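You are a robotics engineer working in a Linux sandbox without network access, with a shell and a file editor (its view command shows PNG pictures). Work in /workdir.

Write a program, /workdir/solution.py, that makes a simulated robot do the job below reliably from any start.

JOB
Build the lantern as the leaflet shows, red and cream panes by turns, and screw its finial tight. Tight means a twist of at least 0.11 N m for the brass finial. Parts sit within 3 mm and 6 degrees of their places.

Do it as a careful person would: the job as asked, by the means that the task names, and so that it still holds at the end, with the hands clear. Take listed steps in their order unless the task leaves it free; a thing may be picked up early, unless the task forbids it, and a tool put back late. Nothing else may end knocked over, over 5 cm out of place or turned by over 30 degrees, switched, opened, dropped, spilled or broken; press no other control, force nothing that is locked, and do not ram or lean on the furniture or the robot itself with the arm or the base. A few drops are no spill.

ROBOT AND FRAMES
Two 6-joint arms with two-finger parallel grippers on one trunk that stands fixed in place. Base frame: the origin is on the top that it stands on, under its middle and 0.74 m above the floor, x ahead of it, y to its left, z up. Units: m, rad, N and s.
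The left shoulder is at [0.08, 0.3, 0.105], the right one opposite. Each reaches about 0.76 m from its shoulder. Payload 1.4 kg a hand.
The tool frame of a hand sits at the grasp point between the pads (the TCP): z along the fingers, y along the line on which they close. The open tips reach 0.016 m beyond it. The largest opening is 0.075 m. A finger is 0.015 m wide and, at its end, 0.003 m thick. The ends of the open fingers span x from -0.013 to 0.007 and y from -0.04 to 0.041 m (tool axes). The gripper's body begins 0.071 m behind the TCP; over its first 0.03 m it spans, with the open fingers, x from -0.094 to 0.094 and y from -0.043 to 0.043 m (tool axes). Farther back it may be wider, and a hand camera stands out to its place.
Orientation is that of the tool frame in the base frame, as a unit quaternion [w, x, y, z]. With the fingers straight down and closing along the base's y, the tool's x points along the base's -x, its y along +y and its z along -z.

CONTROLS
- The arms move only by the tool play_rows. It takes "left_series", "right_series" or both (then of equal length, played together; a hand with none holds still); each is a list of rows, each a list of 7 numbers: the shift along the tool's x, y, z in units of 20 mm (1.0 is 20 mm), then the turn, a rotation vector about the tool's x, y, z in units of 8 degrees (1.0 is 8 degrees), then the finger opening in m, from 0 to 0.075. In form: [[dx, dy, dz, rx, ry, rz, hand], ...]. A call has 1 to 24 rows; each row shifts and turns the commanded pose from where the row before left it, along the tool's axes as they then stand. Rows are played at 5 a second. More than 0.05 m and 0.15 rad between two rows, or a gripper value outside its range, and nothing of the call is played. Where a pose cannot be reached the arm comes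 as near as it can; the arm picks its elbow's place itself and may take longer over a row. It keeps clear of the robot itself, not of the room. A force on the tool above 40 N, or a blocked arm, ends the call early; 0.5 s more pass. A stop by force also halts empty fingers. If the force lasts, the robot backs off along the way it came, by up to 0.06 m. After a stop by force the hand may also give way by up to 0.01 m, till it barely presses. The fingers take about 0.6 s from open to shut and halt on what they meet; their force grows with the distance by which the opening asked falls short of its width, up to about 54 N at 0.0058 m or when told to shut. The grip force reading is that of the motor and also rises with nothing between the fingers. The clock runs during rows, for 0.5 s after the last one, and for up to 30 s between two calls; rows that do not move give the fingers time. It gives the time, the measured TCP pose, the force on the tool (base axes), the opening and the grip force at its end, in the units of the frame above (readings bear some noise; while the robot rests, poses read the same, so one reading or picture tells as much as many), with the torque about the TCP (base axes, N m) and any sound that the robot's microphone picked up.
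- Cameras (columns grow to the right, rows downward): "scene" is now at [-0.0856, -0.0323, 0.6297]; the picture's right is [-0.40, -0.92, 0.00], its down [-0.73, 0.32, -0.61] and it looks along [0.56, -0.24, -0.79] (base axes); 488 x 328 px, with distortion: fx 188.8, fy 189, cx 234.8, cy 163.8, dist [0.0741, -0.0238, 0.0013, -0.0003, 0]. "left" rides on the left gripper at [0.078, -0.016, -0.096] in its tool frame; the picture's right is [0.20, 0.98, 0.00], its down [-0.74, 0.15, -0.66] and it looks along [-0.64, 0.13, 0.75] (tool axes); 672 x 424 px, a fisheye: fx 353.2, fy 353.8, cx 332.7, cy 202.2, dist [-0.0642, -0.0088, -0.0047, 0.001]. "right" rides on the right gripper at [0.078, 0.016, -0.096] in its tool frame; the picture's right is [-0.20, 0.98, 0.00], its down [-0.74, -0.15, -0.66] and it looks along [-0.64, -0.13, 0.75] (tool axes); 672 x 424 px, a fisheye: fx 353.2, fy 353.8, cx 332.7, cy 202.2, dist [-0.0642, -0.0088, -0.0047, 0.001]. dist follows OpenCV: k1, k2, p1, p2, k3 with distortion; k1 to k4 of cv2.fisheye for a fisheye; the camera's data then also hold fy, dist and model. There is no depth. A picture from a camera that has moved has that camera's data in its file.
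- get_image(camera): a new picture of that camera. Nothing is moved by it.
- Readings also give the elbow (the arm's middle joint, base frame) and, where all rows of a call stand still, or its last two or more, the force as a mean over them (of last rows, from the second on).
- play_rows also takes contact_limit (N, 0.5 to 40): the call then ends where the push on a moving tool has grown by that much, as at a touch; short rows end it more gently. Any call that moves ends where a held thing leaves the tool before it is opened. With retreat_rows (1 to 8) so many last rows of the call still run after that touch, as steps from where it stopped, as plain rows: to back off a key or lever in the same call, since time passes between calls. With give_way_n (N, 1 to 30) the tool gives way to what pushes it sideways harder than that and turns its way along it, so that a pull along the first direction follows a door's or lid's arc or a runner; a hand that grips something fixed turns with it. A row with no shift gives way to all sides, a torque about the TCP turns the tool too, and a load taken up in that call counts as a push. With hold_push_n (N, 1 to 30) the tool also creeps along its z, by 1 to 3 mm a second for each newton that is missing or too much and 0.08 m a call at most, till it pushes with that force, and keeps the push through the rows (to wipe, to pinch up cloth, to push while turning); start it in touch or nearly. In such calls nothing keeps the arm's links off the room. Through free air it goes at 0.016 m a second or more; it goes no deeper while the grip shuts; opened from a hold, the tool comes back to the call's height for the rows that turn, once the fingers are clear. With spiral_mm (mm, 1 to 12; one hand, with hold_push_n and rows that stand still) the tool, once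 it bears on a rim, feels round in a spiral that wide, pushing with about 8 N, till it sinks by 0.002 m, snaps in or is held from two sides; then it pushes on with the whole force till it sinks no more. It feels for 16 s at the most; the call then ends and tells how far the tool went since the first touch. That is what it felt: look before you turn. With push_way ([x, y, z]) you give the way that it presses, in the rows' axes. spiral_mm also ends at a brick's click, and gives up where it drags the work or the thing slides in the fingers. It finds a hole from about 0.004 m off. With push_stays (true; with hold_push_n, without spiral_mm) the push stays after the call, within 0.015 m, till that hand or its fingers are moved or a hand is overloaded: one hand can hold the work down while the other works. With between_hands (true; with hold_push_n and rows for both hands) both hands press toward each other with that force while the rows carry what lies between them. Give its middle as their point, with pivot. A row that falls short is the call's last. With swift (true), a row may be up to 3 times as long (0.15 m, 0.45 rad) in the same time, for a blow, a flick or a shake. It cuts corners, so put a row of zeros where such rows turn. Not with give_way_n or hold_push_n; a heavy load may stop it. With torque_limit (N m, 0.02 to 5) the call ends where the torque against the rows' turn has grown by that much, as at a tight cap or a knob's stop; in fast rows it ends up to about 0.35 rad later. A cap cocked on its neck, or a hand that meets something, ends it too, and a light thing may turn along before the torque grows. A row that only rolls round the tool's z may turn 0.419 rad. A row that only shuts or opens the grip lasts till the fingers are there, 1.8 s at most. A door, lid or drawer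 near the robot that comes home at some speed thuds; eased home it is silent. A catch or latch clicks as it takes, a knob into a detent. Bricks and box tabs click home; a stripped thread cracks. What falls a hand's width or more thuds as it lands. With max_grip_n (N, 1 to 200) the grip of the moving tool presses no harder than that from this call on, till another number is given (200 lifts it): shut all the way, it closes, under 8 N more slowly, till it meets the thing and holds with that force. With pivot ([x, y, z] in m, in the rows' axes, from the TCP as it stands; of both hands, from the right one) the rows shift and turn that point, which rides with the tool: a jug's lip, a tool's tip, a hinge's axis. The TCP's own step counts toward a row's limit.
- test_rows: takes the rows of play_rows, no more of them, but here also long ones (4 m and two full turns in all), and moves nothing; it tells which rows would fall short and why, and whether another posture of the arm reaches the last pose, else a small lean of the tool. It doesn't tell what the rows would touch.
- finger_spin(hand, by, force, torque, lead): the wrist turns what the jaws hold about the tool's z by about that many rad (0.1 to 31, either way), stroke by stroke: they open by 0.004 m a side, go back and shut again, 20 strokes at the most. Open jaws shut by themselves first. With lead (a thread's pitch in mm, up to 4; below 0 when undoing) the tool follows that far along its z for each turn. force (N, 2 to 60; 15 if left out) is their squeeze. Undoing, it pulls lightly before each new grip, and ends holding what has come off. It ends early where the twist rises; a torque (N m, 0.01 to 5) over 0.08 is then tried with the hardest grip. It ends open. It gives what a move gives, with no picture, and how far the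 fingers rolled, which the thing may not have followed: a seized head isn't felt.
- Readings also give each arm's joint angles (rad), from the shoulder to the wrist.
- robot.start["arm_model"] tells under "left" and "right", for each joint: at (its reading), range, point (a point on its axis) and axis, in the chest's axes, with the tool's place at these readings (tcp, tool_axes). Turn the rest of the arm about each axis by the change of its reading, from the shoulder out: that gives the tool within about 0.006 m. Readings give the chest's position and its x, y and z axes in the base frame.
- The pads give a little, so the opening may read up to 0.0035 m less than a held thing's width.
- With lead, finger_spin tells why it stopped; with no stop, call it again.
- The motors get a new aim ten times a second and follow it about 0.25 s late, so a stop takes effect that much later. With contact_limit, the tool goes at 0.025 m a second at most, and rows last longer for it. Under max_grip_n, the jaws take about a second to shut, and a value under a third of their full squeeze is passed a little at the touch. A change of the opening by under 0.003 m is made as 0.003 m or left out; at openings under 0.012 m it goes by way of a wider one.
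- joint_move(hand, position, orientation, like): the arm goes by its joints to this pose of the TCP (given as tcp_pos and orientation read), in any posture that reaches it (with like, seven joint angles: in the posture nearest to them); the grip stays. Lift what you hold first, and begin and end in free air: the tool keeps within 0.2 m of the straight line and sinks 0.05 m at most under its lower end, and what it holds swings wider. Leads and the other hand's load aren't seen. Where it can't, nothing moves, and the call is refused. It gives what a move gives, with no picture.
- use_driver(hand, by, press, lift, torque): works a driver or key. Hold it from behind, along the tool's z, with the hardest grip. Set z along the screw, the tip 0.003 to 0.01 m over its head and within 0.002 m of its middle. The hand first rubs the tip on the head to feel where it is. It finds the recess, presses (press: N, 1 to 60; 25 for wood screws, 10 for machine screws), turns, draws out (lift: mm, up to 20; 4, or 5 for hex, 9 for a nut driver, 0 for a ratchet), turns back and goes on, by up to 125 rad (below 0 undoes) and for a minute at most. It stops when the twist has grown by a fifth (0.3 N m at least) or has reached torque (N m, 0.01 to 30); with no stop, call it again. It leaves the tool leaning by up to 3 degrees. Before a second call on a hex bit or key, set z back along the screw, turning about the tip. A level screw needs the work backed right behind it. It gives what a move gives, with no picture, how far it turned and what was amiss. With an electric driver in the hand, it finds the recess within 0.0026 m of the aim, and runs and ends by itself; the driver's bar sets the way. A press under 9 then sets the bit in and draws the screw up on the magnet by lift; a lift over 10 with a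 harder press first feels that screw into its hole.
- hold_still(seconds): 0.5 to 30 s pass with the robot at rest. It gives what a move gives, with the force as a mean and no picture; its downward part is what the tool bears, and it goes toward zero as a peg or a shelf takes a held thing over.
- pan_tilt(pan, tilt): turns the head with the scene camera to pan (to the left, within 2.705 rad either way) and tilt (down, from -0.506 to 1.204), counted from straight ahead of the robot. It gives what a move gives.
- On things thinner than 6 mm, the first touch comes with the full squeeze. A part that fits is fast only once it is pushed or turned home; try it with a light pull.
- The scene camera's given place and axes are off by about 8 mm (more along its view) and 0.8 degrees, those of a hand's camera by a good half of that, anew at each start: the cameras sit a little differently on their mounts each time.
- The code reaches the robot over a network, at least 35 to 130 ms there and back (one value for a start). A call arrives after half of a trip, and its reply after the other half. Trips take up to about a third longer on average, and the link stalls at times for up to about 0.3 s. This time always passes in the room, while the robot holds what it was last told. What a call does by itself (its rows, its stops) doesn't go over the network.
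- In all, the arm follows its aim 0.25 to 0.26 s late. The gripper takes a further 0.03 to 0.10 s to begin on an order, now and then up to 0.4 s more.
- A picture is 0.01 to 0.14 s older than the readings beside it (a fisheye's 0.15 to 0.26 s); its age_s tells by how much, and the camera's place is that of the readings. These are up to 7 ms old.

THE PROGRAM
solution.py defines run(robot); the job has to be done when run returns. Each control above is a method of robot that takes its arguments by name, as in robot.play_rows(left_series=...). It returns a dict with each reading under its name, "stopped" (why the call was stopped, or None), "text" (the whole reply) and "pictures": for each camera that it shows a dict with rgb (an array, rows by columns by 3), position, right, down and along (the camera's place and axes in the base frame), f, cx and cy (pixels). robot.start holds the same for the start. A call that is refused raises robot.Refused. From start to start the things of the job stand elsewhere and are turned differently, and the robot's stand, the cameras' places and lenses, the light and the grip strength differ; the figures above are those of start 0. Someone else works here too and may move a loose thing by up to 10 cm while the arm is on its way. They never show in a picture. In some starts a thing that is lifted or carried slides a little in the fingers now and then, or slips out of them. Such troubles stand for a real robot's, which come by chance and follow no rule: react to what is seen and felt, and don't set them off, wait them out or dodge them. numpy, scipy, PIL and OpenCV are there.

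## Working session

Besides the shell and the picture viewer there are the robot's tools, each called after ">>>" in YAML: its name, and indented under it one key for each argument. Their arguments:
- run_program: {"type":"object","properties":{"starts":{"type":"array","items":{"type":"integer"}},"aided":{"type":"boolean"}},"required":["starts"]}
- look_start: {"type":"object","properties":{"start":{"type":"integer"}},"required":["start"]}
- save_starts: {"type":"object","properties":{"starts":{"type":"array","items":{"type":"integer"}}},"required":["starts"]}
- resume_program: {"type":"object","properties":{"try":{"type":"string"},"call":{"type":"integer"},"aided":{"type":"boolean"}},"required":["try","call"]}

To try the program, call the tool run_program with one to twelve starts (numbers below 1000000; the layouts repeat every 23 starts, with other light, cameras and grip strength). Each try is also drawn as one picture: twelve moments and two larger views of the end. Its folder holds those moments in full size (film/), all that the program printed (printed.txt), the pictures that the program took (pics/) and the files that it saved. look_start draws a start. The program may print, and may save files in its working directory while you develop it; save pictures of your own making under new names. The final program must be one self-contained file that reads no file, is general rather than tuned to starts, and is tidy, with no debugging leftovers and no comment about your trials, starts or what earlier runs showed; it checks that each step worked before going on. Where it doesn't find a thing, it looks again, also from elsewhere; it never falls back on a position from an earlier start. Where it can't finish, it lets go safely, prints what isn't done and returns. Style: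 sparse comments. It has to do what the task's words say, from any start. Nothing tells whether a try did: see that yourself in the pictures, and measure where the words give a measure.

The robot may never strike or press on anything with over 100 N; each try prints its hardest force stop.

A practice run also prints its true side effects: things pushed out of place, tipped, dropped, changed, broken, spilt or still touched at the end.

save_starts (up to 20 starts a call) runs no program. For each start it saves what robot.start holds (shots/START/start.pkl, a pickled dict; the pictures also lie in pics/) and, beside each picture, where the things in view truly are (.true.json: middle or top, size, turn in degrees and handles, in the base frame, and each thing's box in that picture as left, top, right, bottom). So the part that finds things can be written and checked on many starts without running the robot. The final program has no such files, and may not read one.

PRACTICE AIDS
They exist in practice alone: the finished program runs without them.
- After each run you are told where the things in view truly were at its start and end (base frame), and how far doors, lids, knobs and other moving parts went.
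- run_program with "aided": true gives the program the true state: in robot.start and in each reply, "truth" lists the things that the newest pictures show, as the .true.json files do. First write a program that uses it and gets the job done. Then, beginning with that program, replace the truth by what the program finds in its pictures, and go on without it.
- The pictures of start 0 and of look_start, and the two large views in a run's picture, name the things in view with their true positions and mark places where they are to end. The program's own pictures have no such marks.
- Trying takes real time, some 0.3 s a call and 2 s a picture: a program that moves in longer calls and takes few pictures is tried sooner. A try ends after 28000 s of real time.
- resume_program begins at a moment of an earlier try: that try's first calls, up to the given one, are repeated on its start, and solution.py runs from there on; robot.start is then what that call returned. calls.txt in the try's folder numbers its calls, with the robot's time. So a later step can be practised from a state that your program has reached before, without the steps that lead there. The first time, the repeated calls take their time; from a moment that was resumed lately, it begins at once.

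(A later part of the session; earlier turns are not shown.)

```bash
cd /workdir; cat src/c_models.py src/d_arm.py
```

```text
# ---------------------------------------------------------------- the parts

BASE_R, SOCKET_R, SOCKET_TOP, FLOOR, RING_TOP = 0.0919, 0.072, 0.031, 0.019, 0.028
SLOT_R, SLOT_FLOOR = SOCKET_R * np.cos(30 * DEG), 0.018
POST_LENGTH, CANDLE_TOP, FINIAL_R = 0.146, 0.0455, 0.0125
ROOF_Z, HUB_R, HUB_TOP, STUD_TOP = 0.153, 0.0148, 0.058, 0.068
PANE = np.array([0.005, 0.052, 0.132])


def socket_place(k):
    return flat(0, 0, k * 60 * DEG) @ pose((SOCKET_R, 0, FLOOR))


def slot_place(k):
    """x points outwards, through the pane."""
    return flat(0, 0, (k * 60 + 30) * DEG) @ pose((SLOT_R, 0, SLOT_FLOOR))


def corners(r, count):
    return np.array([r * bearing(2 * np.pi * k / count)[:2] for k in range(count)])


def hexagon_balls(r, z, radius):
    c = np.c_[corners(r, 6), np.full(6, z)]
    return np.vstack([strung(c[k - 1], c[k], 2 + int(r / 0.012), radius)[1:] for k in range(6)])


def make_base():
    m = Model()
    m.balls = np.vstack([hexagon_balls(BASE_R - 0.003, 0.004, 0.004), hexagon_balls(0.079, 0.022, 0.007)])
    m.circle((0, 0, RING_TOP), 0.0192, TO_BRASS, 36, RING)
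    m.circle((0, 0, RING_TOP), 0.0231, -TO_BRASS, 36, RING)
    m.prism((0, 0), BASE_R, 0, BASE_R, 0.007, 6)
    m.prism((0, 0), 0.086, 0, 0.086, FLOOR, 6)
    for k in range(6):
        c = socket_place(k)[:3, 3] * [1, 1, 0]
        m.circle(c + SOCKET_TOP * Z, 0.0040, BRIGHTER, 12, HOLE)
        m.circle(c + SOCKET_TOP * Z, 0.009, ANY, 14)
        m.prism(c, 0.009, 0, 0.009, SOCKET_TOP)
        t = slot_place(k)
        top = SOCKET_TOP - SLOT_FLOOR - 0.0002
        for s in (-1, 1):
            ends = np.array([[0, -0.025, top], [0, 0.025, top]])
            m.line(*apply(t, ends + X * s * 0.003), t[:3, 0] * s, BRIGHTER, 7)
            m.line(*apply(t, ends + X * s * 0.00625), t[:3, 0] * s, ANY, 6)
            m.box((s * 0.0046 - 0.0016, -0.027, 0), (s * 0.0046 + 0.0016, 0.027, top), t)
        a, b = bearing(k * 60 * DEG), bearing((k + 1) * 60 * DEG)
        for r, z, step in ((BASE_R, 0.0008, GREENER), (BASE_R, 0.007, ANY), (0.0865, FLOOR, ANY)):
            m.line(a * r + z * Z, b * r + z * Z, t[:3, 0] - (z < 0.001) * Z, step, 8)
    return m


# A finger in the tool's axes: z, then the x of its slanted edge and its thickness.
FINGER = np.array([[0.016, -0.005, 0.0027], [0.007, -0.0115, 0.0047], [-0.0105, -0.028, 0.008],
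                   [-0.023, -0.040, 0.013], [-0.036, -0.062, 0.019], [-0.056, -0.094, 0.027],
                   [-0.066, -0.094, 0.027]])
FINGER_BACK = 0.007


def finger_corners(opening, s):
    return np.array([[[x, s * (opening / 2 + y), z] for x in (FINGER_BACK, edge) for y in (0, thick)]
                     for z, edge, thick in FINGER])


def blind_out_hand(pic, tool, opening, margin, fingers=(-1, 1)):
    """Marks the pixels that the hand itself covers."""
    parts = [np.array([[x, y, -0.06] for x in np.linspace(-0.094, 0.012, 6) for y in np.linspace(-0.07, 0.07, 9)]
                      + [[0.012, y, -0.1] for y in np.linspace(-0.07, 0.07, 9)])]
    for s in fingers:
        c = finger_corners(opening, s)
        parts += [np.vstack(pair) for pair in zip(c, c[1:])]
    pic.blind = np.zeros_like(pic.blind)
    for points in parts:
        cv2.fillConvexPoly(pic.blind, cv2.convexHull(np.rint(pic.project(apply(tool, points))).astype(np.int32)), 1)
    pic.blind = cv2.dilate(pic.blind, cv2.getStructuringElement(cv2.MORPH_ELLIPSE, (2 * margin + 1,) * 2))


def between_fingers(pic):
    """The picture as it shows a held part, which stands in front of the far finger."""
    view = copy.copy(pic)
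    blind_out_hand(view, pic.tool, pic.width, 3, (1,))
    return view


def blind_out(pic, balls, margin=3):
    uv = pic.project(balls[:, :3])
    reach = pic.f[0] * balls[:, 3] / np.linalg.norm(balls[:, :3] - pic.pose[:3, 3], axis=1) + margin
    points = (uv[:, None] + reach[:, None, None] * corners(1.0, 8)).reshape(-1, 2)
    cv2.fillConvexPoly(pic.blind, cv2.convexHull(np.rint(points).astype(np.int32)), 1)


def make_fingers(opening):
    m = Model()
    for s in (-1, 1):
        c = finger_corners(opening, s)
        for i, count in ((0, 5), (1, 8), (2, 5), (3, 5)):
            m.line(c[i, 1], c[i + 1, 1], s * Y, ANY, count)
        m.line(c[0, 0], c[0, 1], Z, ANY, 3)
        for i, count in ((0, 4), (1, 8)):
            m.line(c[i, 2], c[i + 1, 2], -s * Y, ANY, count)
    return m


def make_post():
    m = Model()
    half = [(1.75, 0), (3.85, 4), (3.85, 12), (6.3, 12)]
    m.lathe(half + [(r, 146 - z) for r, z in half[::-1]], BLUER + 0.3 * GREENER, 0.005)
    for end, s, tag in ((0.0, 1, FOOT), (POST_LENGTH, -1, HEAD)):
        m.circle((0, 0, end + s * 0.0174), 0.00645, -TO_BRASS, 20, tag, -s * Z)
        m.circle((0, 0, end + s * 0.02075), 0.00645, -TO_BRASS, 20, tag, s * Z)
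    m.balls = np.vstack([strung(0.018 * Z, 0.128 * Z, 14, 0.0065), strung(0.004 * Z, 0.142 * Z, 24, 0.004)])
    m.tinted = spaced(0 * Z, POST_LENGTH * Z, 30)
    return m


def make_pane(to_silk=None, proud=0.0):
    m = Model()
    x, y, z, frame, rail = PANE[0] / 2, PANE[1] / 2, PANE[2], 0.004, 0.015
    m.box((-x, -y, 0), (x, y, z))
    for s, w in itertools.product((-1, 1), repeat=2):
        end = z * (w > 0)
        m.crease((s * x, w * y, 0), (s * x, w * y, z), s * X, w * Y, GREENER, 16)
        m.crease((s * x, -y, end), (s * x, y, end), s * X, w * Z, GREENER, 10)
        m.crease((-x, s * y, end), (x, s * y, end), s * Y, w * Z, GREENER, 4)
        if to_silk is not None:
            face, inner, end = s * (x + proud), y - frame, z - frame if w > 0 else rail
            m.line((face, w * inner, rail), (face, w * inner, z - frame), -w * Y, to_silk, 16, SILK)
            m.line((face, -inner, end), (face, inner, end), -w * Z, to_silk, 10, SILK)
    m.balls = np.vstack([strung((0, w, x), (0, w, z - x), 13, x) for w in np.linspace(x - y, y - x, 6)])
    m.tinted = m.balls[(np.abs(m.balls[:, 1]) > y - frame) | (m.balls[:, 2] < rail) | (m.balls[:, 2] > z - frame), :3]
    return m


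def make_candle():
    m = Model("white")
    m.lathe([(19, 0), (19, CANDLE_TOP / MM)], ANY, 0.005)
    m.circle((0, 0, CANDLE_TOP), 0.019, -Z, 36, RING)
    m.round(0.0043, 0.0523, 0.001, 0.066, BLUER, 4, PIN)
    m.rim(0.0043, 0.0523, (1, -0.4), (1, 0.25), BLUER, 12, PIN)
    m.prism((0, 0), 0.0035, CANDLE_TOP, 0.002, 0.066, 6)
    m.balls = np.vstack([strung((*p, 0.002), (*p, CANDLE_TOP - 0.002), 4, 0.002) for p in corners(0.017, 12)]
                        + [[0, 0, 0.06, 0.006]])
    m.tinted = m.balls[:-1, :3]
    return m


def make_roof():
    m = Model()
    under, eave = 0.013, 0.017
    ribs = [(0.024, 0.037), (0.0483, 0.0259), (0.085, 0.0187)]
    m.prism((0, 0), BASE_R, under, BASE_R, eave, 6)
    m.prism((0, 0), BASE_R - 0.001, eave, 0.0483, 0.025, 6)
    m.prism((0, 0), 0.0483, 0.025, 0.024, 0.036, 6)
    m.prism((0, 0), HUB_R, under, HUB_R, HUB_TOP, 16)
    m.prism((0, 0), 0.0017, HUB_TOP, 0.0017, STUD_TOP, 6)
    m.circle((0, 0, HUB_TOP), HUB_R, ANY, 28, RING)
    m.circle((0, 0, 0.0361), HUB_R, BRIGHTER, 20)
    m.round(HUB_R, 0.0361, HUB_R, HUB_TOP, BRIGHTER, 5)
    m.round(0.0021, HUB_TOP, 0.0021, STUD_TOP, -TO_BRASS, 4, PIN)
    for k in range(6):
        a, b, out = bearing(k * 60 * DEG), bearing((k + 1) * 60 * DEG), bearing((k * 60 + 30) * DEG)
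        for (r0, z0), (r1, z1) in zip(ribs, ribs[1:]):
            m.rod(a * r0 + z0 * Z, a * r1 + z1 * Z, 0.00086, -TO_BRASS, 6, RIB)
        m.crease(a * BASE_R + eave * Z, b * BASE_R + eave * Z, out, Z + 0.2 * out, GREENER, 12)
        m.crease(a * BASE_R + under * Z, b * BASE_R + under * Z, out, -Z, GREENER, 12)
        m.prism(a * SOCKET_R, 0.009, 0, 0.009, under, 6)
        m.box((-0.005, -0.03, 0), (0.005, 0.03, under), shifted(slot_place(k), -Z * SLOT_FLOOR))
    m.balls = np.vstack([hexagon_balls(BASE_R - 0.002, 0.015, 0.003), hexagon_balls(SOCKET_R + 0.002, 0.007, 0.007),
                         hexagon_balls(0.05, 0.02, 0.007), hexagon_balls(0.025, 0.025, 0.012)])
    m.tinted = m.balls[:, :3]
    return m


def make_finial():
    m = Model("brass")
    m.lathe([(12.7, 0), (12.7, 12), (9, 12), (11.6, 17.5), (11.9, 20.5), (6, 27.5), (7.2, 31.2), (0.5, 41.5)], BLUER, 0.003)
    m.circle((0, 0, 0), 0.0031, BRIGHTER, 10, HOLE)
    m.balls = np.array([(*p, 0.002, 0.002) for p in corners(0.0107, 10)] + [(0, 0, 0.02, 0.012), (0, 0, 0.035, 0.006)])
    m.tinted = np.vstack([m.balls[:10, :3], spaced(0.01 * Z, 0.038 * Z, 10)])
    return m


def make_rack(half, stock):
    m = Model()
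    for model, t in stock:
        m.include(model, t)
    m.box(np.multiply(half, [-1, -1, 0]), half)
    return m


def make_pane_rack(stock):
    m = make_rack((0.128, 0.036, 0.015), stock)
    for t in PANE_PLACES:
        if all(length(gap(t, taken)[:3]) > 0.01 for _, taken in stock):
            mouth = t[:3, 3] + 0.012 * Z
            for s in (-1, 1):
                side, end = mouth + s * 0.0027 * X, mouth + s * 0.0274 * Y
                m.line(side - 0.027 * Y, side + 0.027 * Y, s * X, BRIGHTER, 8)
                m.line(end - 0.0018 * X, end + 0.0018 * X, s * Y, BRIGHTER, 4)
    return m


BASE, POST, CANDLE, ROOF, FINIAL = make_base(), make_post(), make_candle(), make_roof(), make_finial()
RED, CREAM, ANY_PANE = make_pane(REDDER, 0.0004), make_pane(GREENER), make_pane()
POST_PLACES = [pose((x, y, 0.002)) for x in (-0.023, 0.023) for y in (-0.046, 0, 0.046)]
PANE_PLACES = [pose(((k - 2.5) * 0.045, 0, 0.003)) for k in range(6)]
POST_RACK = make_rack((0.039, 0.065, 0.014), [(POST, t) for t in POST_PLACES])
PANE_RACK = make_pane_rack([(ANY_PANE, t) for t in PANE_PLACES])


# ---------------------------------------------------------------- the arm

class Trouble(Exception):
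    """A step did not come off."""


CAMERA = {"right": pose((0.0783, 0.0162, -0.0965), rot([-0.5155, -0.632, 1.6894])),
          "left": pose((0.0783, -0.0162, -0.0965), rot([-0.5994, -0.4882, 1.3036]))}

# What differs from the readings, with its usual value and its spread.
OFFSETS, MOUNT, STAND, BACKLASH, SAG = slice(0, 6), slice(6, 12), slice(12, 15), slice(15, 21), slice(21, 25)
USUAL = np.r_[np.zeros(15), np.array([0.12, 0.05, 0.02, 0.05, 0.07, 0.12, 1.3, -1.4, 4.7, 3.8]) * DEG]
SPREAD = np.r_[0.05 * DEG, [2.5 * DEG] * 5, [5 * MM] * 3, [0.7 * DEG] * 3, 2 * MM, [1.2 * DEG] * 2,
               [0.06 * DEG] * 6, [0.8 * DEG] * 4]
STIFFNESS = np.array([80.0, 80.0, 80.0, 10.0, 10.0, 10.0])
SHAKE = np.r_[[0.6 * MM] * 3, [0.14 * DEG] * 3]
OPEN = 0.075


def jacobian(side, q, point=None):
    t, points, axes = chain(side, q)
    return np.vstack([np.cross(axes, (t[:3, 3] if point is None else point) - points).T, axes.T])


def leeway(q):
    """How far motor angles stay within their ranges; a stretched elbow leaves the wrist less pitch."""
    bend = max(q[2] - 14 * DEG, 0.1)
    return min((q - JOINT_RANGE[:, 0]).min(), (JOINT_RANGE[:, 1] - q).min(), JOINT_RANGE[3, 1] - 0.028 / bend - q[3])


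class Arm:
    """One arm, with the difference between its motors' readings and its true pose."""

    def __init__(self, robot, side):
        self.robot, self.side = robot, side
        self.errors, self.origin, self.doubt = USUAL.copy(), np.eye(4), 0.04
        self.slack = np.zeros(6)
        self.q = None
        self.read(robot.start)
        self.aim = None
        self.opening, self.load, self.gains = OPEN, 0.0, np.ones(3)

    def read(self, reply):
        get = lambda name: np.array(reply[f"{self.side}_{name}"], float)
        self.pass_through(get("joint angles")[[0, 1, 3, 4, 5, 6]])
        self.reply = reply
        self.force, self.torque = get("contact_force"), get("torque")
        self.width = float(get("gripper_width"))

    def pass_through(self, q):
        if self.q is not None:
            self.slack = np.clip(self.slack - (q - self.q) / (0.15 * DEG), -1, 1)
        self.q = q

    def links(self, q, slack=0.0, errors=None, levers=None):
        errors = self.errors if errors is None else errors
        levers = jacobian(self.side, q)[2] if levers is None else levers
        return q + errors[OFFSETS] + errors[BACKLASH] * slack - np.r_[0, errors[SAG], 0] * levers

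    def stand(self, errors=None):
        z, roll, pitch = (self.errors if errors is None else errors)[STAND]
        return self.origin @ pose(Z * z, rot([roll, pitch, 0.0]))

    def tool_at(self, q, slack=0.0, errors=None, levers=None):
        return self.stand(errors) @ forward(self.side, self.links(q, slack, errors, levers))

    def mount(self, errors=None):
        return nudged(CAMERA[self.side], (self.errors if errors is None else errors)[MOUNT])

    @property
    def tool(self):
        return self.tool_at(self.q, self.slack)

    def motors(self, tool):
        """Motor angles for a true tool pose, and how far they stay within their ranges."""
        links, room = inverse(self.side, inv(self.stand()) @ tool)
        q = 2 * links - self.links(links)
        return q, min(room + 0.1, leeway(q))

    def bulk(self):
        """Boxes around the arm's links and its hand."""
        t, p, _ = chain(self.side, self.links(self.q))
        t, p, spread = self.stand() @ t, apply(self.stand(), p), self.width / 2 + 0.027
        boxes = [((-0.094, -0.045, -0.2), (0.102, 0.045, -0.06), t), ((-0.094, -spread, -0.06), (0.007, spread, -0.03), t),
                 ((-0.05, 0.011 - spread, -0.03), (0.007, spread - 0.011, 0.016), t)]
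        boxes += [((-0.048, -0.048, -0.04), (0.048, 0.048, length(b - a) + 0.04), pose(a, rot(swing(Z, b - a))))
                  for a, b in zip(p[1:], p[2:5])]
        return [box_solid(np.subtract(low, self.doubt), np.add(high, self.doubt), t) for low, high, t in boxes]

    def picture(self, margin=4):
        pic = Picture(self.robot.get_image(camera=self.side)["pictures"][self.side])
        pic.q, pic.slack, pic.width = self.q, self.slack, self.width
        pic.balance(self.gains)
        self.place(pic, margin)
        return pic

    def place(self, pic, margin=4):
        pic.tool = self.tool_at(pic.q, pic.slack)
        pic.pose = pic.tool @ self.mount()
        blind_out_hand(pic, pic.tool, pic.width, margin)

    def friction(self, q):
        """How far each command lies from its joint at ease, and how far beyond that it must go to move it."""
        levers = jacobian(self.side, q)[2]
        return (levers * (np.array([0, 0.5, 0.9, 0, 3.7, 0]) * DEG + self.load / STIFFNESS),
                np.maximum([0.36, 0.35, 0.95, 0.8, 0.66, 0.8], np.abs(levers) * [0, 3.7, 0, 7.5, 0, 0]) * DEG)

    def sync(self):
        """Makes the commanded pose known again."""
        q = np.clip(self.q + self.friction(self.q)[0], JOINT_RANGE[:, 0] + 0.01, JOINT_RANGE[:, 1] - 0.01)
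        t = forward(self.side, q)
        x, y, z, w = Rotation.from_matrix(t[:3, :3]).as_quat()
        self.read(self.robot.joint_move(hand=self.side, position=t[:3, 3].tolist(), orientation=[w, x, y, z],
                                        like=np.insert(q, 2, 0.0).tolist()))
        self.aim = q

    def play(self, aims, pace=1.0, rest=3, **options):
        """Leads the command through motor angles, in rows as long as the pace allows."""
        if self.aim is None:
            self.sync()
        rows, q, last = [], self.aim, forward(self.side, self.aim)
        for aim in aims:
            aim = np.clip(aim, JOINT_RANGE[:, 0] + 0.002, JOINT_RANGE[:, 1] - 0.002)
            marks = [forward(self.side, q + (aim - q) * k / 4) for k in range(5)]
            steps = np.array([gap(a, b) for a, b in zip(marks, marks[1:])]) * 4
            count = int(np.ceil(max(np.linalg.norm(steps[:, :3], axis=1).max() / 0.04,
                                    np.linalg.norm(steps[:, 3:], axis=1).max() / 0.135, 1e-6) / pace))
            for k in range(count):
                t = forward(self.side, q + (aim - q) * (k + 1) / count)
                d = gap(last, t)
                rows.append([*(d[:3] / 0.02), *(d[3:] / (8 * DEG)), self.opening])
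                last = t
            q = aim
        rows += [[0.0] * 6 + [self.opening]] * rest
        self.aim = q
        for k in range(0, len(rows), 24):
            series = {f"{self.side}_series": [[float(v) for v in row] for row in rows[k:k + 24]]}
            self.read(self.robot.play_rows(**series, **options))
            if self.reply["stopped"] or "out of reach" in self.reply["text"]:
                self.aim = None
                return False
        return True

    def lead(self, path):
        """Commands that make the sticky joints follow motor angles."""
        aims, last, side = [], self.q, np.zeros(6)
        for q in path:
            moves = np.abs(q - last) > 0.08 * DEG
            side = np.where(moves, np.sign(q - last), side)
            last = np.where(moves, q, last)
            ease, band = self.friction(q)
            aims.append(q + ease + side * band)
        return aims

    def follow(self, path, pace=1.0, **options):
        if self.aim is None:
            self.sync()
        aims = self.lead(path)
        for q in path[:-1]:
            self.pass_through(q)
        return self.play(aims, pace, **options)

    def slide(self, tool, step=0.01, **options):
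        """Goes to a tool pose in a straight line."""
        return self.follow([self.motors(t)[0] for t in between(self.tool, tool, step)], **options)

    def inch(self, step):
        """Urges some joints on by a little, and leaves the others at ease."""
        if self.aim is None:
            self.sync()
        ease, band = self.friction(self.q)
        way = np.sign(step)
        lag = np.maximum((self.aim - self.q - ease) * way, 0.72 * band)
        return self.play([self.q + ease + way * (lag + 0.05 * DEG) + 0.7 * step], rest=0)

    def settle(self, tool, near=0.25 * DEG, tries=8):
        """Brings each joint near its angle for a tool pose."""
        goal = inverse(self.side, inv(self.stand()) @ tool)[0]
        for _ in range(tries):
            miss = goal - self.links(self.q, self.slack)
            miss[np.abs(miss) < near * np.array([0.6, 1.4, 1.6, 1, 1, 1])] = 0
            if not miss.any() or not self.inch(miss):
                return

    def arc(self, place):
        """The way that the shoulder alone moves a place, for each metre of height."""
        way = jacobian(self.side, self.q, place)[:3, 1]
        return way / min(way[2], -0.08) * [1, 1, 0] + Z

    def steer(self, tip, goal, near, tries=14):
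        """Brings a point of the tool near a goal: across the fingers, along them, and in height."""
        across = unit(self.tool[:3, 1] * [1, 1, 0])
        axes = np.array([across, np.cross(Z, across)])
        axes = np.vstack([axes - np.outer(axes @ self.arc(goal), Z), Z]) / np.asarray(near)[:, None]
        joints, last, before = [0, 1, 3], 0.0, self.tool
        for _ in range(tries):
            if length(gap(before, self.tool)[3:]) > 2.8 * DEG:
                raise Trouble("something is in the hand's way")
            place = apply(self.tool, tip)
            miss = axes @ (goal - place)
            if max(length(miss[:2]), abs(miss[2])) < 1:
                return True
            levers = axes @ jacobian(self.side, self.q, place)[:3]
            if last * np.linalg.solve(levers[:, joints], miss)[2] < 0:
                joints[2] = 5 - joints[2]
            wanted = np.linalg.solve(levers[:, joints], miss)
            step = np.zeros(6)
            step[joints] = wanted * (np.linalg.norm(levers[:, joints] * wanted, axis=0) > 0.55)
            last = step[joints[2]] or last
            if not self.inch(step):
                break
        return False

    def lower(self, tip, height):
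        """Lets a point of the tool down lightly by the shoulder alone; false where something bears it first."""
        stalls = 0
        while apply(self.tool, tip)[2] > height:
            before = apply(self.tool, tip)[2]
            ease, band = self.friction(self.q)
            ease[1] += 1.45 * band[1] + (0.15 + 0.2 * stalls) * DEG
            moved = self.play([self.q + ease], rest=0) and before - apply(self.tool, tip)[2] > 0.0004
            stalls = 0 if moved else stalls + 1
            if stalls == 4 or stalls >= 2 and self.force[2] > 2.2:
                return False
        return True

    def relax(self):
        self.play([self.q + self.friction(self.q)[0]], rest=0)

    def grip(self, opening, **options):
        self.opening = opening
        self.play([], **options)
        return self.width


def between(a, b, step):
    d = gap(a, b)
    count = int(np.ceil(max(length(d[:3]), 0.15 * length(d[3:]), 1e-6) / step))
    return [nudged(a, d * (k + 1) / count) for k in range(count)]


def calibrate(arm, sightings, fingers):
    """Fits the arm's errors to lists of (picture, fit), one for each thing that lies flat on the table."""
    sights = [(k, p, jacobian(arm.side, p.q)[2], inv(p.pose) @ same_turn(f.pose, seen[0][1].pose),
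               np.linalg.inv(np.linalg.cholesky(np.linalg.inv(f.info / 4 + np.eye(6)) + np.diag(SHAKE ** 2))))
              for k, seen in enumerate(sightings) for p, f in seen]
    count = len(USUAL)

    def misses(x):
        errors, places = x[:count], [flat(*v) for v in x[count:].reshape(-1, 3)]
        mount = arm.mount(errors)
        rows = [weight @ gap(inv(arm.tool_at(p.q, p.slack, errors, levers) @ mount) @ places[k], seen)
                for k, p, levers, seen, weight in sights]
        rows = [r / (1 + r @ r / 16) ** 0.25 for r in rows]
        rows += [gap(mount, seen) / np.r_[[1.0 * MM] * 3, [0.6 * DEG] * 3] for seen in fingers]
        return np.concatenate(rows + [(errors - USUAL) / SPREAD])

    places = [np.r_[seen[0][1].pose[:2, 3], heading(seen[0][1].pose[:3, 0])] for seen in sightings]
    x = least_squares(misses, np.concatenate([arm.errors] + places), ftol=1e-3,
                      x_scale=np.r_[SPREAD, np.full(3 * len(places), 0.02)]).x
    arm.errors, arm.doubt = x[:count], 0.0
    return [flat(*v) for v in x[count:].reshape(-1, 3)]
```

```bash
cd /workdir; cat src/e_find.py src/f_plan.py
```

```text
# ---------------------------------------------------------------- finding the parts

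def table_colour(pics):
    points = np.array([(x, y, 0) for x in np.arange(0.1, 0.45, 0.01) for y in np.arange(-0.5, 0.1, 0.01)])
    return np.median(np.vstack([pic.sample(uv)[pic.usable(uv)] for pic in pics for uv in [pic.project(points)]]), 0)


def spot_base(pic):
    """Finds the base by the wood inside its ring, in a picture whose pose may be degrees off."""
    eye, best = pic.pose[:3, 3], None
    _, _, stats, centres = cv2.connectedComponentsWithStats(
        ((pic.tint("wood") > 0.9) & (pic.blind == 0)).astype(np.uint8), connectivity=4)
    for centre, (_, _, w, h, area) in zip(centres[1:], stats[1:]):
        p = pic.on_level(centre, RING_TOP)
        size = max(w, h) / pic.f[0] * length(p - eye)
        if not 0.027 < size < 0.052 or area < 0.65 * w * h or min(w, h) < 12:
            continue
        poses = [flat(0, 0, yaw) @ pose(-Z * RING_TOP) for yaw in np.arange(0, 60, 3) * DEG]
        poses = [shifted(t, eye + (p - eye) * k) for k in np.arange(0.85, 1.16, 0.025) for t in poses]
        scores = np.concatenate([sweep(pic, BASE, poses[k::20], 3.0) for k in range(20)])
        k = int(scores.argmax())
        guess = poses[k % 13 * 20 + k // 13]
        f = fit(pic, BASE, guess, [0.012] * 3 + [0.06] * 3, (8, 6, 5, 4, 3, 3, 2, 2, 1.5))
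        if f.seen > 150 and f.match > 0.6 and (best is None or f.match > best.match):
            best = f
    return best


def same_turn(t, like, period=60 * DEG):
    """The pose of a symmetric part, numbered the way that is nearest to another."""
    d = heading((inv(like) @ t)[:3, 0])
    return t @ flat(0, 0, wrap(d, period) - d)


def camera_on_hand(side, pics):
    """The camera's pose in the tool's axes, as the fingers in pictures of the open hand show it."""
    views = []
    for pic in pics:
        view = copy.copy(pic)
        view.pose, view.blind = CAMERA[side], np.zeros_like(pic.blind)
        views.append(view)
    model = make_fingers(pics[0].width)
    steps = np.arange(-15, 15.1, 1.5) * MM
    poses = [pose(CAMERA[side][:3, :3] @ (a, b, c)) for a in steps for b in steps for c in (-0.01, 0, 0.01)]
    start = poses[int(sum(sweep(v, model, poses, 3.0, around=np.eye(4)) for v in views).argmax())]
    f = fit(views, model, np.eye(4), [0.006] * 3 + [0.012] * 3, (8, 6, 5, 4, 3, 2, 2), start=start)
    return [inv(f.pose) @ CAMERA[side]] if f.match > 0.4 else []


class TableMap:
    """What pictures say about the materials at each place over the table."""
    STEP, LOW, SIZE = 0.003, np.array([-0.08, -0.8]), (260, 370)

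    def __init__(self, pics, doubt=0.5):
        self.pics, self.doubt, self.levels = pics, doubt, {}
        self.grid = np.stack(np.meshgrid(*map(np.arange, self.SIZE), indexing="ij"), -1) * self.STEP + self.LOW

    def level(self, tint, z):
        if (tint, z) not in self.levels:
            points = np.dstack([self.grid, np.full(self.SIZE, z)]).astype(np.float32)
            total, weight = np.zeros(self.SIZE), np.full(self.SIZE, float(self.doubt))
            for pic in self.pics:
                uv = pic.project(points)
                w = pic.usable(uv) / (((points - pic.pose[:3, 3]) ** 2).sum(-1) + 0.02)
                total += w * pic.sample(uv, pic.tint(tint))
                weight += w
            self.levels[tint, z] = (total / weight).astype(np.float32)
        return self.levels[tint, z]

    def mean(self, image, offsets):
        """At each place, the image's mean over points that lie so far from it."""
        cells = np.rint(np.asarray(offsets)[:, :2] / self.STEP).astype(int)
        reach = np.abs(cells).max()
        kernel = np.zeros((2 * reach + 1,) * 2, np.float32)
        np.add.at(kernel, tuple((cells + reach).T), 1 / len(cells))
        return cv2.filter2D(image, -1, kernel, borderType=cv2.BORDER_CONSTANT)

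    def spot(self, tint, z, inner, outer):
        image = self.level(tint, z)
        return self.mean(image, hoops(0, inner)) - self.mean(image, hoops(outer, outer + 0.012))

    def peaks(self, score, count, spacing, taken=(), least=0.1):
        score = np.where(np.linalg.norm(self.grid - shoulder("right")[:2], axis=-1) < 0.6, score, -1)
        for place, radius in taken:
            score[np.linalg.norm(self.grid - place[:2], axis=-1) < radius] = -1
        for _ in range(count):
            cell = np.unravel_index(score.argmax(), score.shape)
            if score[cell] < least:
                return
            yield self.grid[cell], cell
            score[np.linalg.norm(self.grid - self.grid[cell], axis=-1) < spacing] = -1

    def pattern(self, layers, count):
        """The best flat poses for (image, points, weight) layers that are the same after a half turn."""
        yaws = np.arange(-90, 90, 3) * DEG
        scores = np.array([sum(w * self.mean(image, points @ rot(Z * yaw)[:2, :2].T) for image, points, w in layers)
                           for yaw in yaws])
        return [flat(*p, yaws[scores[(slice(None),) + cell].argmax()])
                for p, cell in self.peaks(scores.max(0), count, 0.02)]


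def hoops(inner, outer):
    return np.array([r * bearing(a)[:2] for r in np.linspace(inner, outer, 5)
                     for a in np.linspace(0, 2 * np.pi, 1 + int(r / 0.0006), endpoint=False)])


def clearest(pics, model, t, others, count):
    merit = [len(outline(p, model, t, others)) / (0.15 + length(p.pose[:3, 3] - t[:3, 3])) for p in pics]
    return [pics[k] for k in np.argsort(merit)[::-1][:count] if merit[k] > 0]


def confirm(pics, model, guesses, spread, others=(), least=40, views=3, reach=2):
    """Fits a model in the clearest pictures, each from the best of some guesses; the best fit comes first."""
    found, steps = [], np.arange(-reach, reach + 1) * 0.0027
    shifts = np.array([pose((x, y, 0)) for x in steps for y in steps])
    for pic in clearest(pics, model, guesses[0], others, views):
        scores = [sweep(pic, model, shifts @ t, 2.5, others) for t in guesses]
        k, n = np.unravel_index(np.argmax(scores), np.shape(scores))
        f = fit(pic, model, shifts[n] @ guesses[k], spread, (5, 4, 3, 3, 2, 2, 1.5), others)
        if f.seen >= least:
            found.append((pic, f))
    return sorted(found, key=lambda s: -s[1].match * min(1.0, s[1].seen / (2.0 * least)))


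def best_of(candidates, enough, least, views=2):
    """The first candidate that surely fits, or else the one that fits best."""
    best, most = None, least
    for found in candidates:
        merit = np.mean([f.match for _, f in found[:views]] + [least] * (len(found) < views))
        if found and merit > most:
            best, most = found[0][1].pose, merit
        if most > enough:
            break
    return best


ON_TABLE = np.r_[8 * MM, 8 * MM, 2 * MM, 0.5 * DEG, 0.5 * DEG, 5 * DEG]
ON_ITS_SIDE = np.r_[2 * MM, 8 * MM, 8 * MM, 12 * DEG, 1.5 * DEG, 1 * DEG]
SLID = np.r_[4 * MM, 0.2 * MM, 5 * MM, 0.1 * DEG, 6 * DEG, 0.1 * DEG]


def find_hexagon(table, model, others, taken):
    score = table.spot("wood", 0.02, 0.072, 0.105)
    return best_of((confirm(table.pics, model, [flat(*p, yaw * DEG) for yaw in range(0, 60, 4)], ON_TABLE, others, 100)
                    for p, _ in table.peaks(score, 6, 0.015, taken, 0.3)), 0.65, 0.4)


def find_candle(table, others, taken):
    score = table.spot("white", CANDLE_TOP, 0.017, 0.026) + table.spot("brass", 0.054, 0.004, 0.01)
    return best_of((confirm(table.pics, CANDLE, [flat(*p)], ON_TABLE, others, 35, reach=3)
                    for p, _ in table.peaks(score, 8, 0.02, taken)), 0.75, 0.55)


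def lying(model, place, yaw):
    """The pose of a part on its side; its x points down."""
    height = (model.balls[:, 0] + model.balls[:, 3]).max()
    return flat(*place[:2], yaw, height) @ pose(r=rot(Y * 90 * DEG)) @ pose(-model.middle)


def find_finial(table, others, taken):
    def poses(p):
        yield [lying(FINIAL, p, yaw * DEG) @ pose(Z * 0.004) for yaw in range(0, 360, 15)], ON_ITS_SIDE
        yield [flat(*p)], ON_TABLE

    score = table.spot("brass", 0.013, 0.009, 0.027)
    return best_of((confirm(table.pics, FINIAL, guesses, spread, others, 22, reach=5)
                    for p, _ in table.peaks(score, 10, 0.025, taken) for guesses, spread in poses(p)), 0.8, 0.62)


def find_post_rack(table):
    wood = sum(table.level("wood", z) for z in (0.06, 0.09, 0.12)) / 3
    layers = [(wood, np.vstack([t[:2, 3] + hoops(inner, outer) for t in POST_PLACES]), weight)
              for inner, outer, weight in ((0, 0.004, 1), (0.014, 0.022, -1))]
    return best_of((confirm(table.pics, POST_RACK, [t], ON_TABLE, (), 100) for t in table.pattern(layers, 4)), 0.6, 0.4)


def find_pane_rack(table):
    def bars(dx, ys):
        return np.array([t[:2, 3] + (x, y) for t in PANE_PLACES for x in dx for y in ys])

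    across = np.linspace(-0.024, 0.024, 17)
    wood, top = sum(table.level("wood", z) for z in (0.06, 0.09, 0.12)) / 3, table.level("wood", 0.132)
    layers = [(wood, bars([0], [-0.024, 0.024]), 1), (top, bars([0], across), 1),
              (top, bars([-0.02, 0.02], across), -1), (wood, bars([0], [-0.038, 0.038]), -1)]
    rack = best_of((confirm(table.pics, PANE_RACK, [t], ON_TABLE, (), 100, 5) for t in table.pattern(layers, 1)), 1.0, 0.3)
    if rack is None:
        return None

    def stands(k):
        poses = [rack @ PANE_PLACES[0] @ pose(X * 0.045 * k, rot(Y * a * DEG)) for a in range(-4, 5)]
        return sum(sweep(pic, ANY_PANE, poses, 2.5) for pic in table.pics).max()

    # The row fits nearly as well when it is off by one pane.
    return rack @ pose(X * 0.045 * (np.convolve([stands(k) for k in range(-1, 7)], np.ones(6), "valid").argmax() - 1))


def lying_strays(table, model):
    """Rough poses of a part that lies flat, on the table or on a rack."""
    t = lying(model, np.zeros(2), 0)
    balls = moved_balls(model.balls, t)
    box = ((np.abs(balls[:, :2]) + balls[:, 3:]).max(0) + 0.008) * np.array([[1, 1], [-1, 1], [-1, -1], [1, -1]])
    around = np.vstack([spaced(a, b, int(length(a - b) / 0.003)) for a, b in zip(box, np.roll(box, 1, 0))])
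    return [shifted(place @ t, Z * z) for z in (0.0, 0.015) for image in [table.level(model.tint, t[2, 3] + z)]
            for place in table.pattern([(image, apply(t, model.tinted)[:, :2], 1), (image, around, -1)], 2)]


def leaning_strays(table, model, near):
    """Rough poses of a part that stands or leans in any way, the likeliest first."""
    cell = np.array([table.STEP, table.STEP, 0.005])
    first, heights = np.r_[table.LOW, cell[2] / 2], np.arange(cell[2] / 2, 0.16, cell[2])
    volume = np.dstack([table.level(model.tint, z) for z in heights])
    blurred = functools.lru_cache(None)(lambda size: gaussian_filter(volume, size * MM / cell, mode="nearest"))
    contrast = functools.lru_cache(None)(lambda blur: blurred(blur - 1.5) - 0.7 * blurred(20))

    def score(poses, blur, _):
        points = model.tinted @ poses[:, :3, :3].transpose(0, 2, 1) + poses[:, None, :3, 3]
        values = map_coordinates(contrast(blur), np.moveaxis((points - first) / cell, -1, 0), order=1, mode="nearest")
        z = points[..., 2]
        return 3 * (values - 60 * np.abs(z - z.clip(heights[0], heights[-1]))).mean(1) - 6 * z.min(1)

    options, covered = [], np.full((1, 3), np.inf)
    far, low = 0.5 * np.linalg.norm(table.grid - near[:2], axis=-1), contrast(5) - 1.5 * heights
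    for p, at in table.peaks(low.max(2) - far, 30, 0.025, least=-1):
        t = pose(np.r_[p, heights[low[at].argmax()]] - model.middle)
        if len(options) < 12 and (len(options) < 2 or np.linalg.norm(covered[:, :2] - p, axis=1).min() > 0.012):
            for wide in (1.0, 0.3):
                t = narrow_down(score, t, pose(apply(t, model.middle)), np.repeat([0.03, 1.6], 3) * wide, 8000)[0]
            options.append((score(t[None], 2.5, None)[0] / 3 - far[at], t))
            covered = np.vstack([covered, apply(t, model.balls[:, :3])])
    return [t for _, t in sorted(options, key=lambda o: -o[0])]


def strays(pics, model, known, near):
    """Rough poses of a part, from its tint where the known balls don't account for it."""
    views, distinct = [copy.copy(pic) for pic in pics], []
    for view in views:
        view.blind = view.blind.copy()
        for balls in known:
            blind_out(view, balls, 2)
    table = TableMap(views, 15)
    for t in lying_strays(table, model) + leaning_strays(table, model, near):
        if all(length(apply(t - other, model.middle)) > 0.008 for other in distinct):
            distinct.append(t)
    return distinct[:9]


def at_rest(model, t):
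    """The pose on the table that is most like another, upright or lying."""
    middle = apply(t, model.middle)
    return flat(*middle[:2], heading(t[:3, 0])) if abs(t[2, 2]) > 0.8 else lying(model, middle, heading(t[:3, 2]))


def refine(pics, model, t, others):
    """Fits a model whose rough pose may be off in any way, in several pictures at once; gives the match and the pose."""
    def score(poses, blur, best):
        return sum((sweep(pic, model, poses, 0.6 * blur, others, best) for pic in pics), np.zeros(len(poses)))

    pics, options = clearest(pics, model, t, others, 5), []
    for rough, deviations, bonus in ((t, np.repeat([4 * MM, 4 * DEG], 3), 0.0), (at_rest(model, t), ON_TABLE * 0.6, 0.05)):
        frame = pose(apply(rough, model.middle))
        for guess in (rough, rough @ upended(model)):
            guess = narrow_down(score, guess, frame, deviations, 600)[0]
            root = spread_at(frame, deviations / 2, guess)
            best = fit(pics, model, guess, root @ root.T, (4, 3, 2, 2, 1.5), others).pose
            root = spread_at(frame, 1.5 * SHAKE, best)
            fits = [fit(pic, model, best, root @ root.T, (3, 2, 2, 1.5), others) for pic in pics]
            match = sum(f.match * f.seen for f in fits) / (sum(f.seen for f in fits) + 25)
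            options.append((match + bonus + 0.03 * best[2, 2], best))
    return max(options, key=lambda o: o[0])


def upended(model):
    return turned(np.eye(4), Y * np.pi, model.middle)


def redness(pics, t, others):
    """How much of a pane's silk looks red."""
    shares = []
    for pic in pics:
        eye = apply(inv(t), pic.pose[:3, 3])
        points = apply(t, [[np.sign(eye[0]) * PANE[0] / 2, y, z] for y in (-0.012, 0, 0.012)
                           for z in np.linspace(0.03, 0.12, 10)])
        uv = pic.project(points)
        ok = pic.usable(uv) & ~hidden(points, pic.pose[:3, 3], others, 0.004)
        if abs(eye[0]) > 0.2 * length(eye - 0.1 * Z):
            shares += list(pic.sample(uv, pic.tint("red"))[ok])
    return float(np.mean(shares)) if len(shares) > 5 else np.nan


def near_edge(pic, t):
    """The way from a pane's middle to its edge on the camera's side, in its own axes."""
    return Y * np.sign(apply(inv(t), pic.pose[:3, 3])[1])


def foot_shift(pic, t):
    """How far towards the camera a held pane's foot is seen against the table, or None."""
    steps, near = np.arange(-0.016, 0.016, 0.00025), near_edge(pic, t)
    uv = pic.project(apply(t, [[near * (PANE[1] / 2 + u) + X * x * MM for x in range(-2, 3)] for u in steps]))
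    uv = uv[:np.r_[pic.usable(uv, 1).all(1), False].argmin()]
    if len(uv) < 3:
        return None
    runs = np.flatnonzero(np.diff(np.r_[False, pic.sample(uv, pic.tint("wood")).max(1) > 0.2, False])).reshape(-1, 2)
    end = runs[np.diff(runs).argmax(), 1] if len(runs) else 0
    if end == len(uv):
        return None
    first = max(end - 6, 0)
    return steps[first + np.gradient(pic.sample(uv)[..., 1].min(1))[first:first + 14].argmax()]


def pane_has_slid(pic, t):
    """The camera sees a held pane edge on, so only the ends of its near edge tell."""
    edge, drops = near_edge(pic, t) * PANE[1] / 2, np.arange(-0.003, 0.012, 0.0002)
    uv = pic.project(apply(t, [[edge + (x, 0, PANE[2] - d) for x in (-MM, 0, MM)] for d in drops]))
    tones = np.log(pic.sample(uv).mean(1) + 8)
    steps = np.linalg.norm(tones[6:] - tones[:-6], axis=1) * pic.usable(uv[:-6]).all(1)
    if steps.max() > 0.4 and drops[steps.argmax() + 3] > 0.003:
        return True
    shift = foot_shift(pic, t)
    return bool(pic.usable(pic.project(apply(t, edge)), 5)) if shift is None else abs(shift) > 0.0024


def knocked(pics, post, others):
    """The pose of a post whose head isn't seen over its socket, or else None."""
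    leans = np.array([(a, b, 0) for a in range(-11, 12) for b in range(-11, 12)]) * DEG
    poses = np.array([post @ turned(np.eye(4), v, 0.012 * Z) for v in leans])
    scores = [s for s in (sweep(pic, POST, poses, 3.0, others, post, HEAD) for pic in pics) if s.any()]
    if not scores:
        return None
    score = np.mean(scores, 0) - 0.5 * np.linalg.norm(leans, axis=1)
    return None if score.max() > 0.08 and length(leans[score.argmax()]) < 2.5 * DEG else poses[score.argmax()]


# ---------------------------------------------------------------- keeping clear

@functools.lru_cache(64)
def hand_balls(opening):
    """Balls (x, y, z, radius) that outline the hand, in the tool's axes."""
    rows = []
    for s in (-1, 1):
        c = finger_corners(opening, s)
        for i in range(len(c)):
            count = 2 + int((FINGER_BACK - FINGER[i, 1]) / 0.014)
            rows += [strung(c[i, 0], c[i, 2], count), strung(c[i, 1], c[i, 3], count)]
            if i:
                rows += [strung(c[i - 1, k], c[i, k], n)[1:-1] for k, n in enumerate((3, 3, 6, 3))]
    rows += [strung((-0.084, y, -0.074), (0.002, y, -0.074), 5, 0.012) for y in np.linspace(-0.04, 0.04, 5)]
    rows += [strung((-0.01, 0, -0.1), (0.07, 0.016, -0.1), 5, 0.007), [[0.083, 0.016, -0.1, 0.019]],
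             strung((-0.044, 0, -0.11), (-0.044, 0, -0.17), 3, 0.038)]
    return np.vstack(rows)


def beside(balls, a, b):
    """The least distance of balls from a line between two points."""
    t = np.clip((balls[:, :3] - a) @ (b - a) / length(b - a) ** 2, 0, 1)
    return float((np.linalg.norm(balls[:, :3] - a - np.outer(t, b - a), axis=1) - balls[:, 3]).min())


class Room:
    """Convex solids on the table, and what the hand carries."""

    def __init__(self, arm, solids, load=None, opening=None):
        solids = [np.array([[0, 0, 1.0, 0]])] + list(solids)
        self.arm, self.stand, self.planes = arm, arm.stand(), np.vstack(solids).astype(np.float32)
        self.firsts = np.cumsum([0] + [len(s) for s in solids[:-1]])
        self.balls = hand_balls(round(arm.opening if opening is None else opening, 3)) * [1, SIGN[arm.side], 1, 1]
        if load is not None:
            self.balls = np.vstack([self.balls, load])

    def gaps(self, balls, table=True):
        d = self.planes[:, :3] @ balls[:, :3].T.astype(np.float32) - self.planes[:, 3:]
        return np.maximum.reduceat(d, self.firsts)[0 if table else 1:].min(0) - balls[:, 3]

    def clearance(self, q):
        t, p, _ = chain(self.arm.side, self.arm.links(q))
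        hand = moved_balls(self.balls, self.stand @ t)
        p = apply(self.stand, p)
        limbs = [strung(p[1], p[2], 8, 0.034)[2:], strung(p[2], p[3], 8, 0.036), strung(p[3], p[4], 3, 0.04)]
        own = min(beside(hand, p[1], p[2]), beside(hand, p[0] * [1, 1, 0], p[0] + 0.02 * Z)) - 0.046
        return min(float(self.gaps(np.vstack([hand] + limbs)).min()), own)

    def route(self, start, goal, margin=0.018):
        """Motor angles that lead from start to goal, or None."""
        ends = [(q, min(self.clearance(q), margin) - 0.002) for q in (start, goal)]

        def free(a, b):
            t, span = 0.0, apart(a, b)
            while t < 1:
                q = a + (b - a) * t
                spare = self.clearance(q) - min([margin] + [c + 0.12 * apart(q, e) for e, c in ends])
                if spare < 0:
                    return False
                t += max(spare, 0.008) / (span + 1e-9)
            return True

        if free(start, goal):
            return [goal]
        rng = np.random.default_rng(0)
        trees = [[(start, None)], [(goal, None)]]
        for n in range(1200):
            q = self.sample(rng, start, goal, n)
            if q is None:
                continue
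            joined = []
            for tree in trees:
                near = sorted(tree, key=lambda node: apart(node[0], q))[:3]
                parent = next((node for node in near if free(node[0], q)), None)
                if parent is not None:
                    tree.append((q, parent))
                    joined.append(tree[-1])
            if len(joined) == 2:
                return shortened(lineage(joined[0])[::-1] + lineage(joined[1])[1:], free)[1:]
        return None

    def sample(self, rng, start, goal, n):
        t = self.arm.tool_at(start + (goal - start) * np.clip(rng.uniform(-0.4, 1.4), 0, 1))
        wide = min(1.0, 0.3 + n / 100)
        p = t[:3, 3] + wide * np.r_[rng.normal(0, 0.07, 2), rng.uniform(-0.02, 0.2)]
        t = pose(p, rot(bearing(bearing_from(self.arm.side, p) - 90 * DEG) * rng.uniform(-5, 45) * DEG * wide)
                 @ rot(Z * rng.normal(0, 0.6 * wide)) @ t[:3, :3])
        q, room = self.arm.motors(t)
        return q if room > 0.02 and self.clearance(q) > 0.004 else None


def apart(a, b):
    """At most how far any point of the hand moves between two sets of motor angles."""
    return length((a - b) * [0.5, 0.5, 0.5, 0.4, 0.35, 0.15])


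def lineage(node):
    return [node[0]] + (lineage(node[1]) if node[1] is not None else [])


def shortened(path, free):
    for _ in range(2):
        path = [q for a, b in zip(path, path[1:]) for q in (a, (a + b) / 2)] + path[-1:]
        out, i = [path[0]], 0
        while i < len(path) - 1:
            i = next((k for k in range(len(path) - 1, i + 1, -1) if free(path[i], path[k])), i + 1)
            out.append(path[i])
        path = out
    return path


def eased(arm, tool):
    """The tool pose, leaned as little as the joints need to get there."""
    axis = bearing(bearing_from(arm.side, tool[:3, 3]) - 90 * DEG)
    leaned = [turned(tool, axis * a * DEG, tool[:3, 3]) for a in (0, 2, -2, 4, -4, 6, -6, 8, 10, 12, 14, 16)]
    return next((t for t in leaned if arm.motors(t)[1] > 0.02), tool)


def views_of(arm, point, distances):
    """Tool poses from which the camera sees a point in the open part of its picture."""
    around = bearing_from(arm.side, point)
    ray = arm.mount()[:3, :3] @ unit([0, -0.22, 1])
    for yaw, tilt, out, distance in itertools.product(range(-100, 101, 20), (-20, -5, 10, 25), (0, 10, 20), distances):
        r = rot(bearing(around - 90 * DEG) * out * DEG) @ hand_axes(around + yaw * DEG, tilt * DEG)
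        yield pose(point - r @ (arm.mount()[:3, 3] + ray * distance), r)
```

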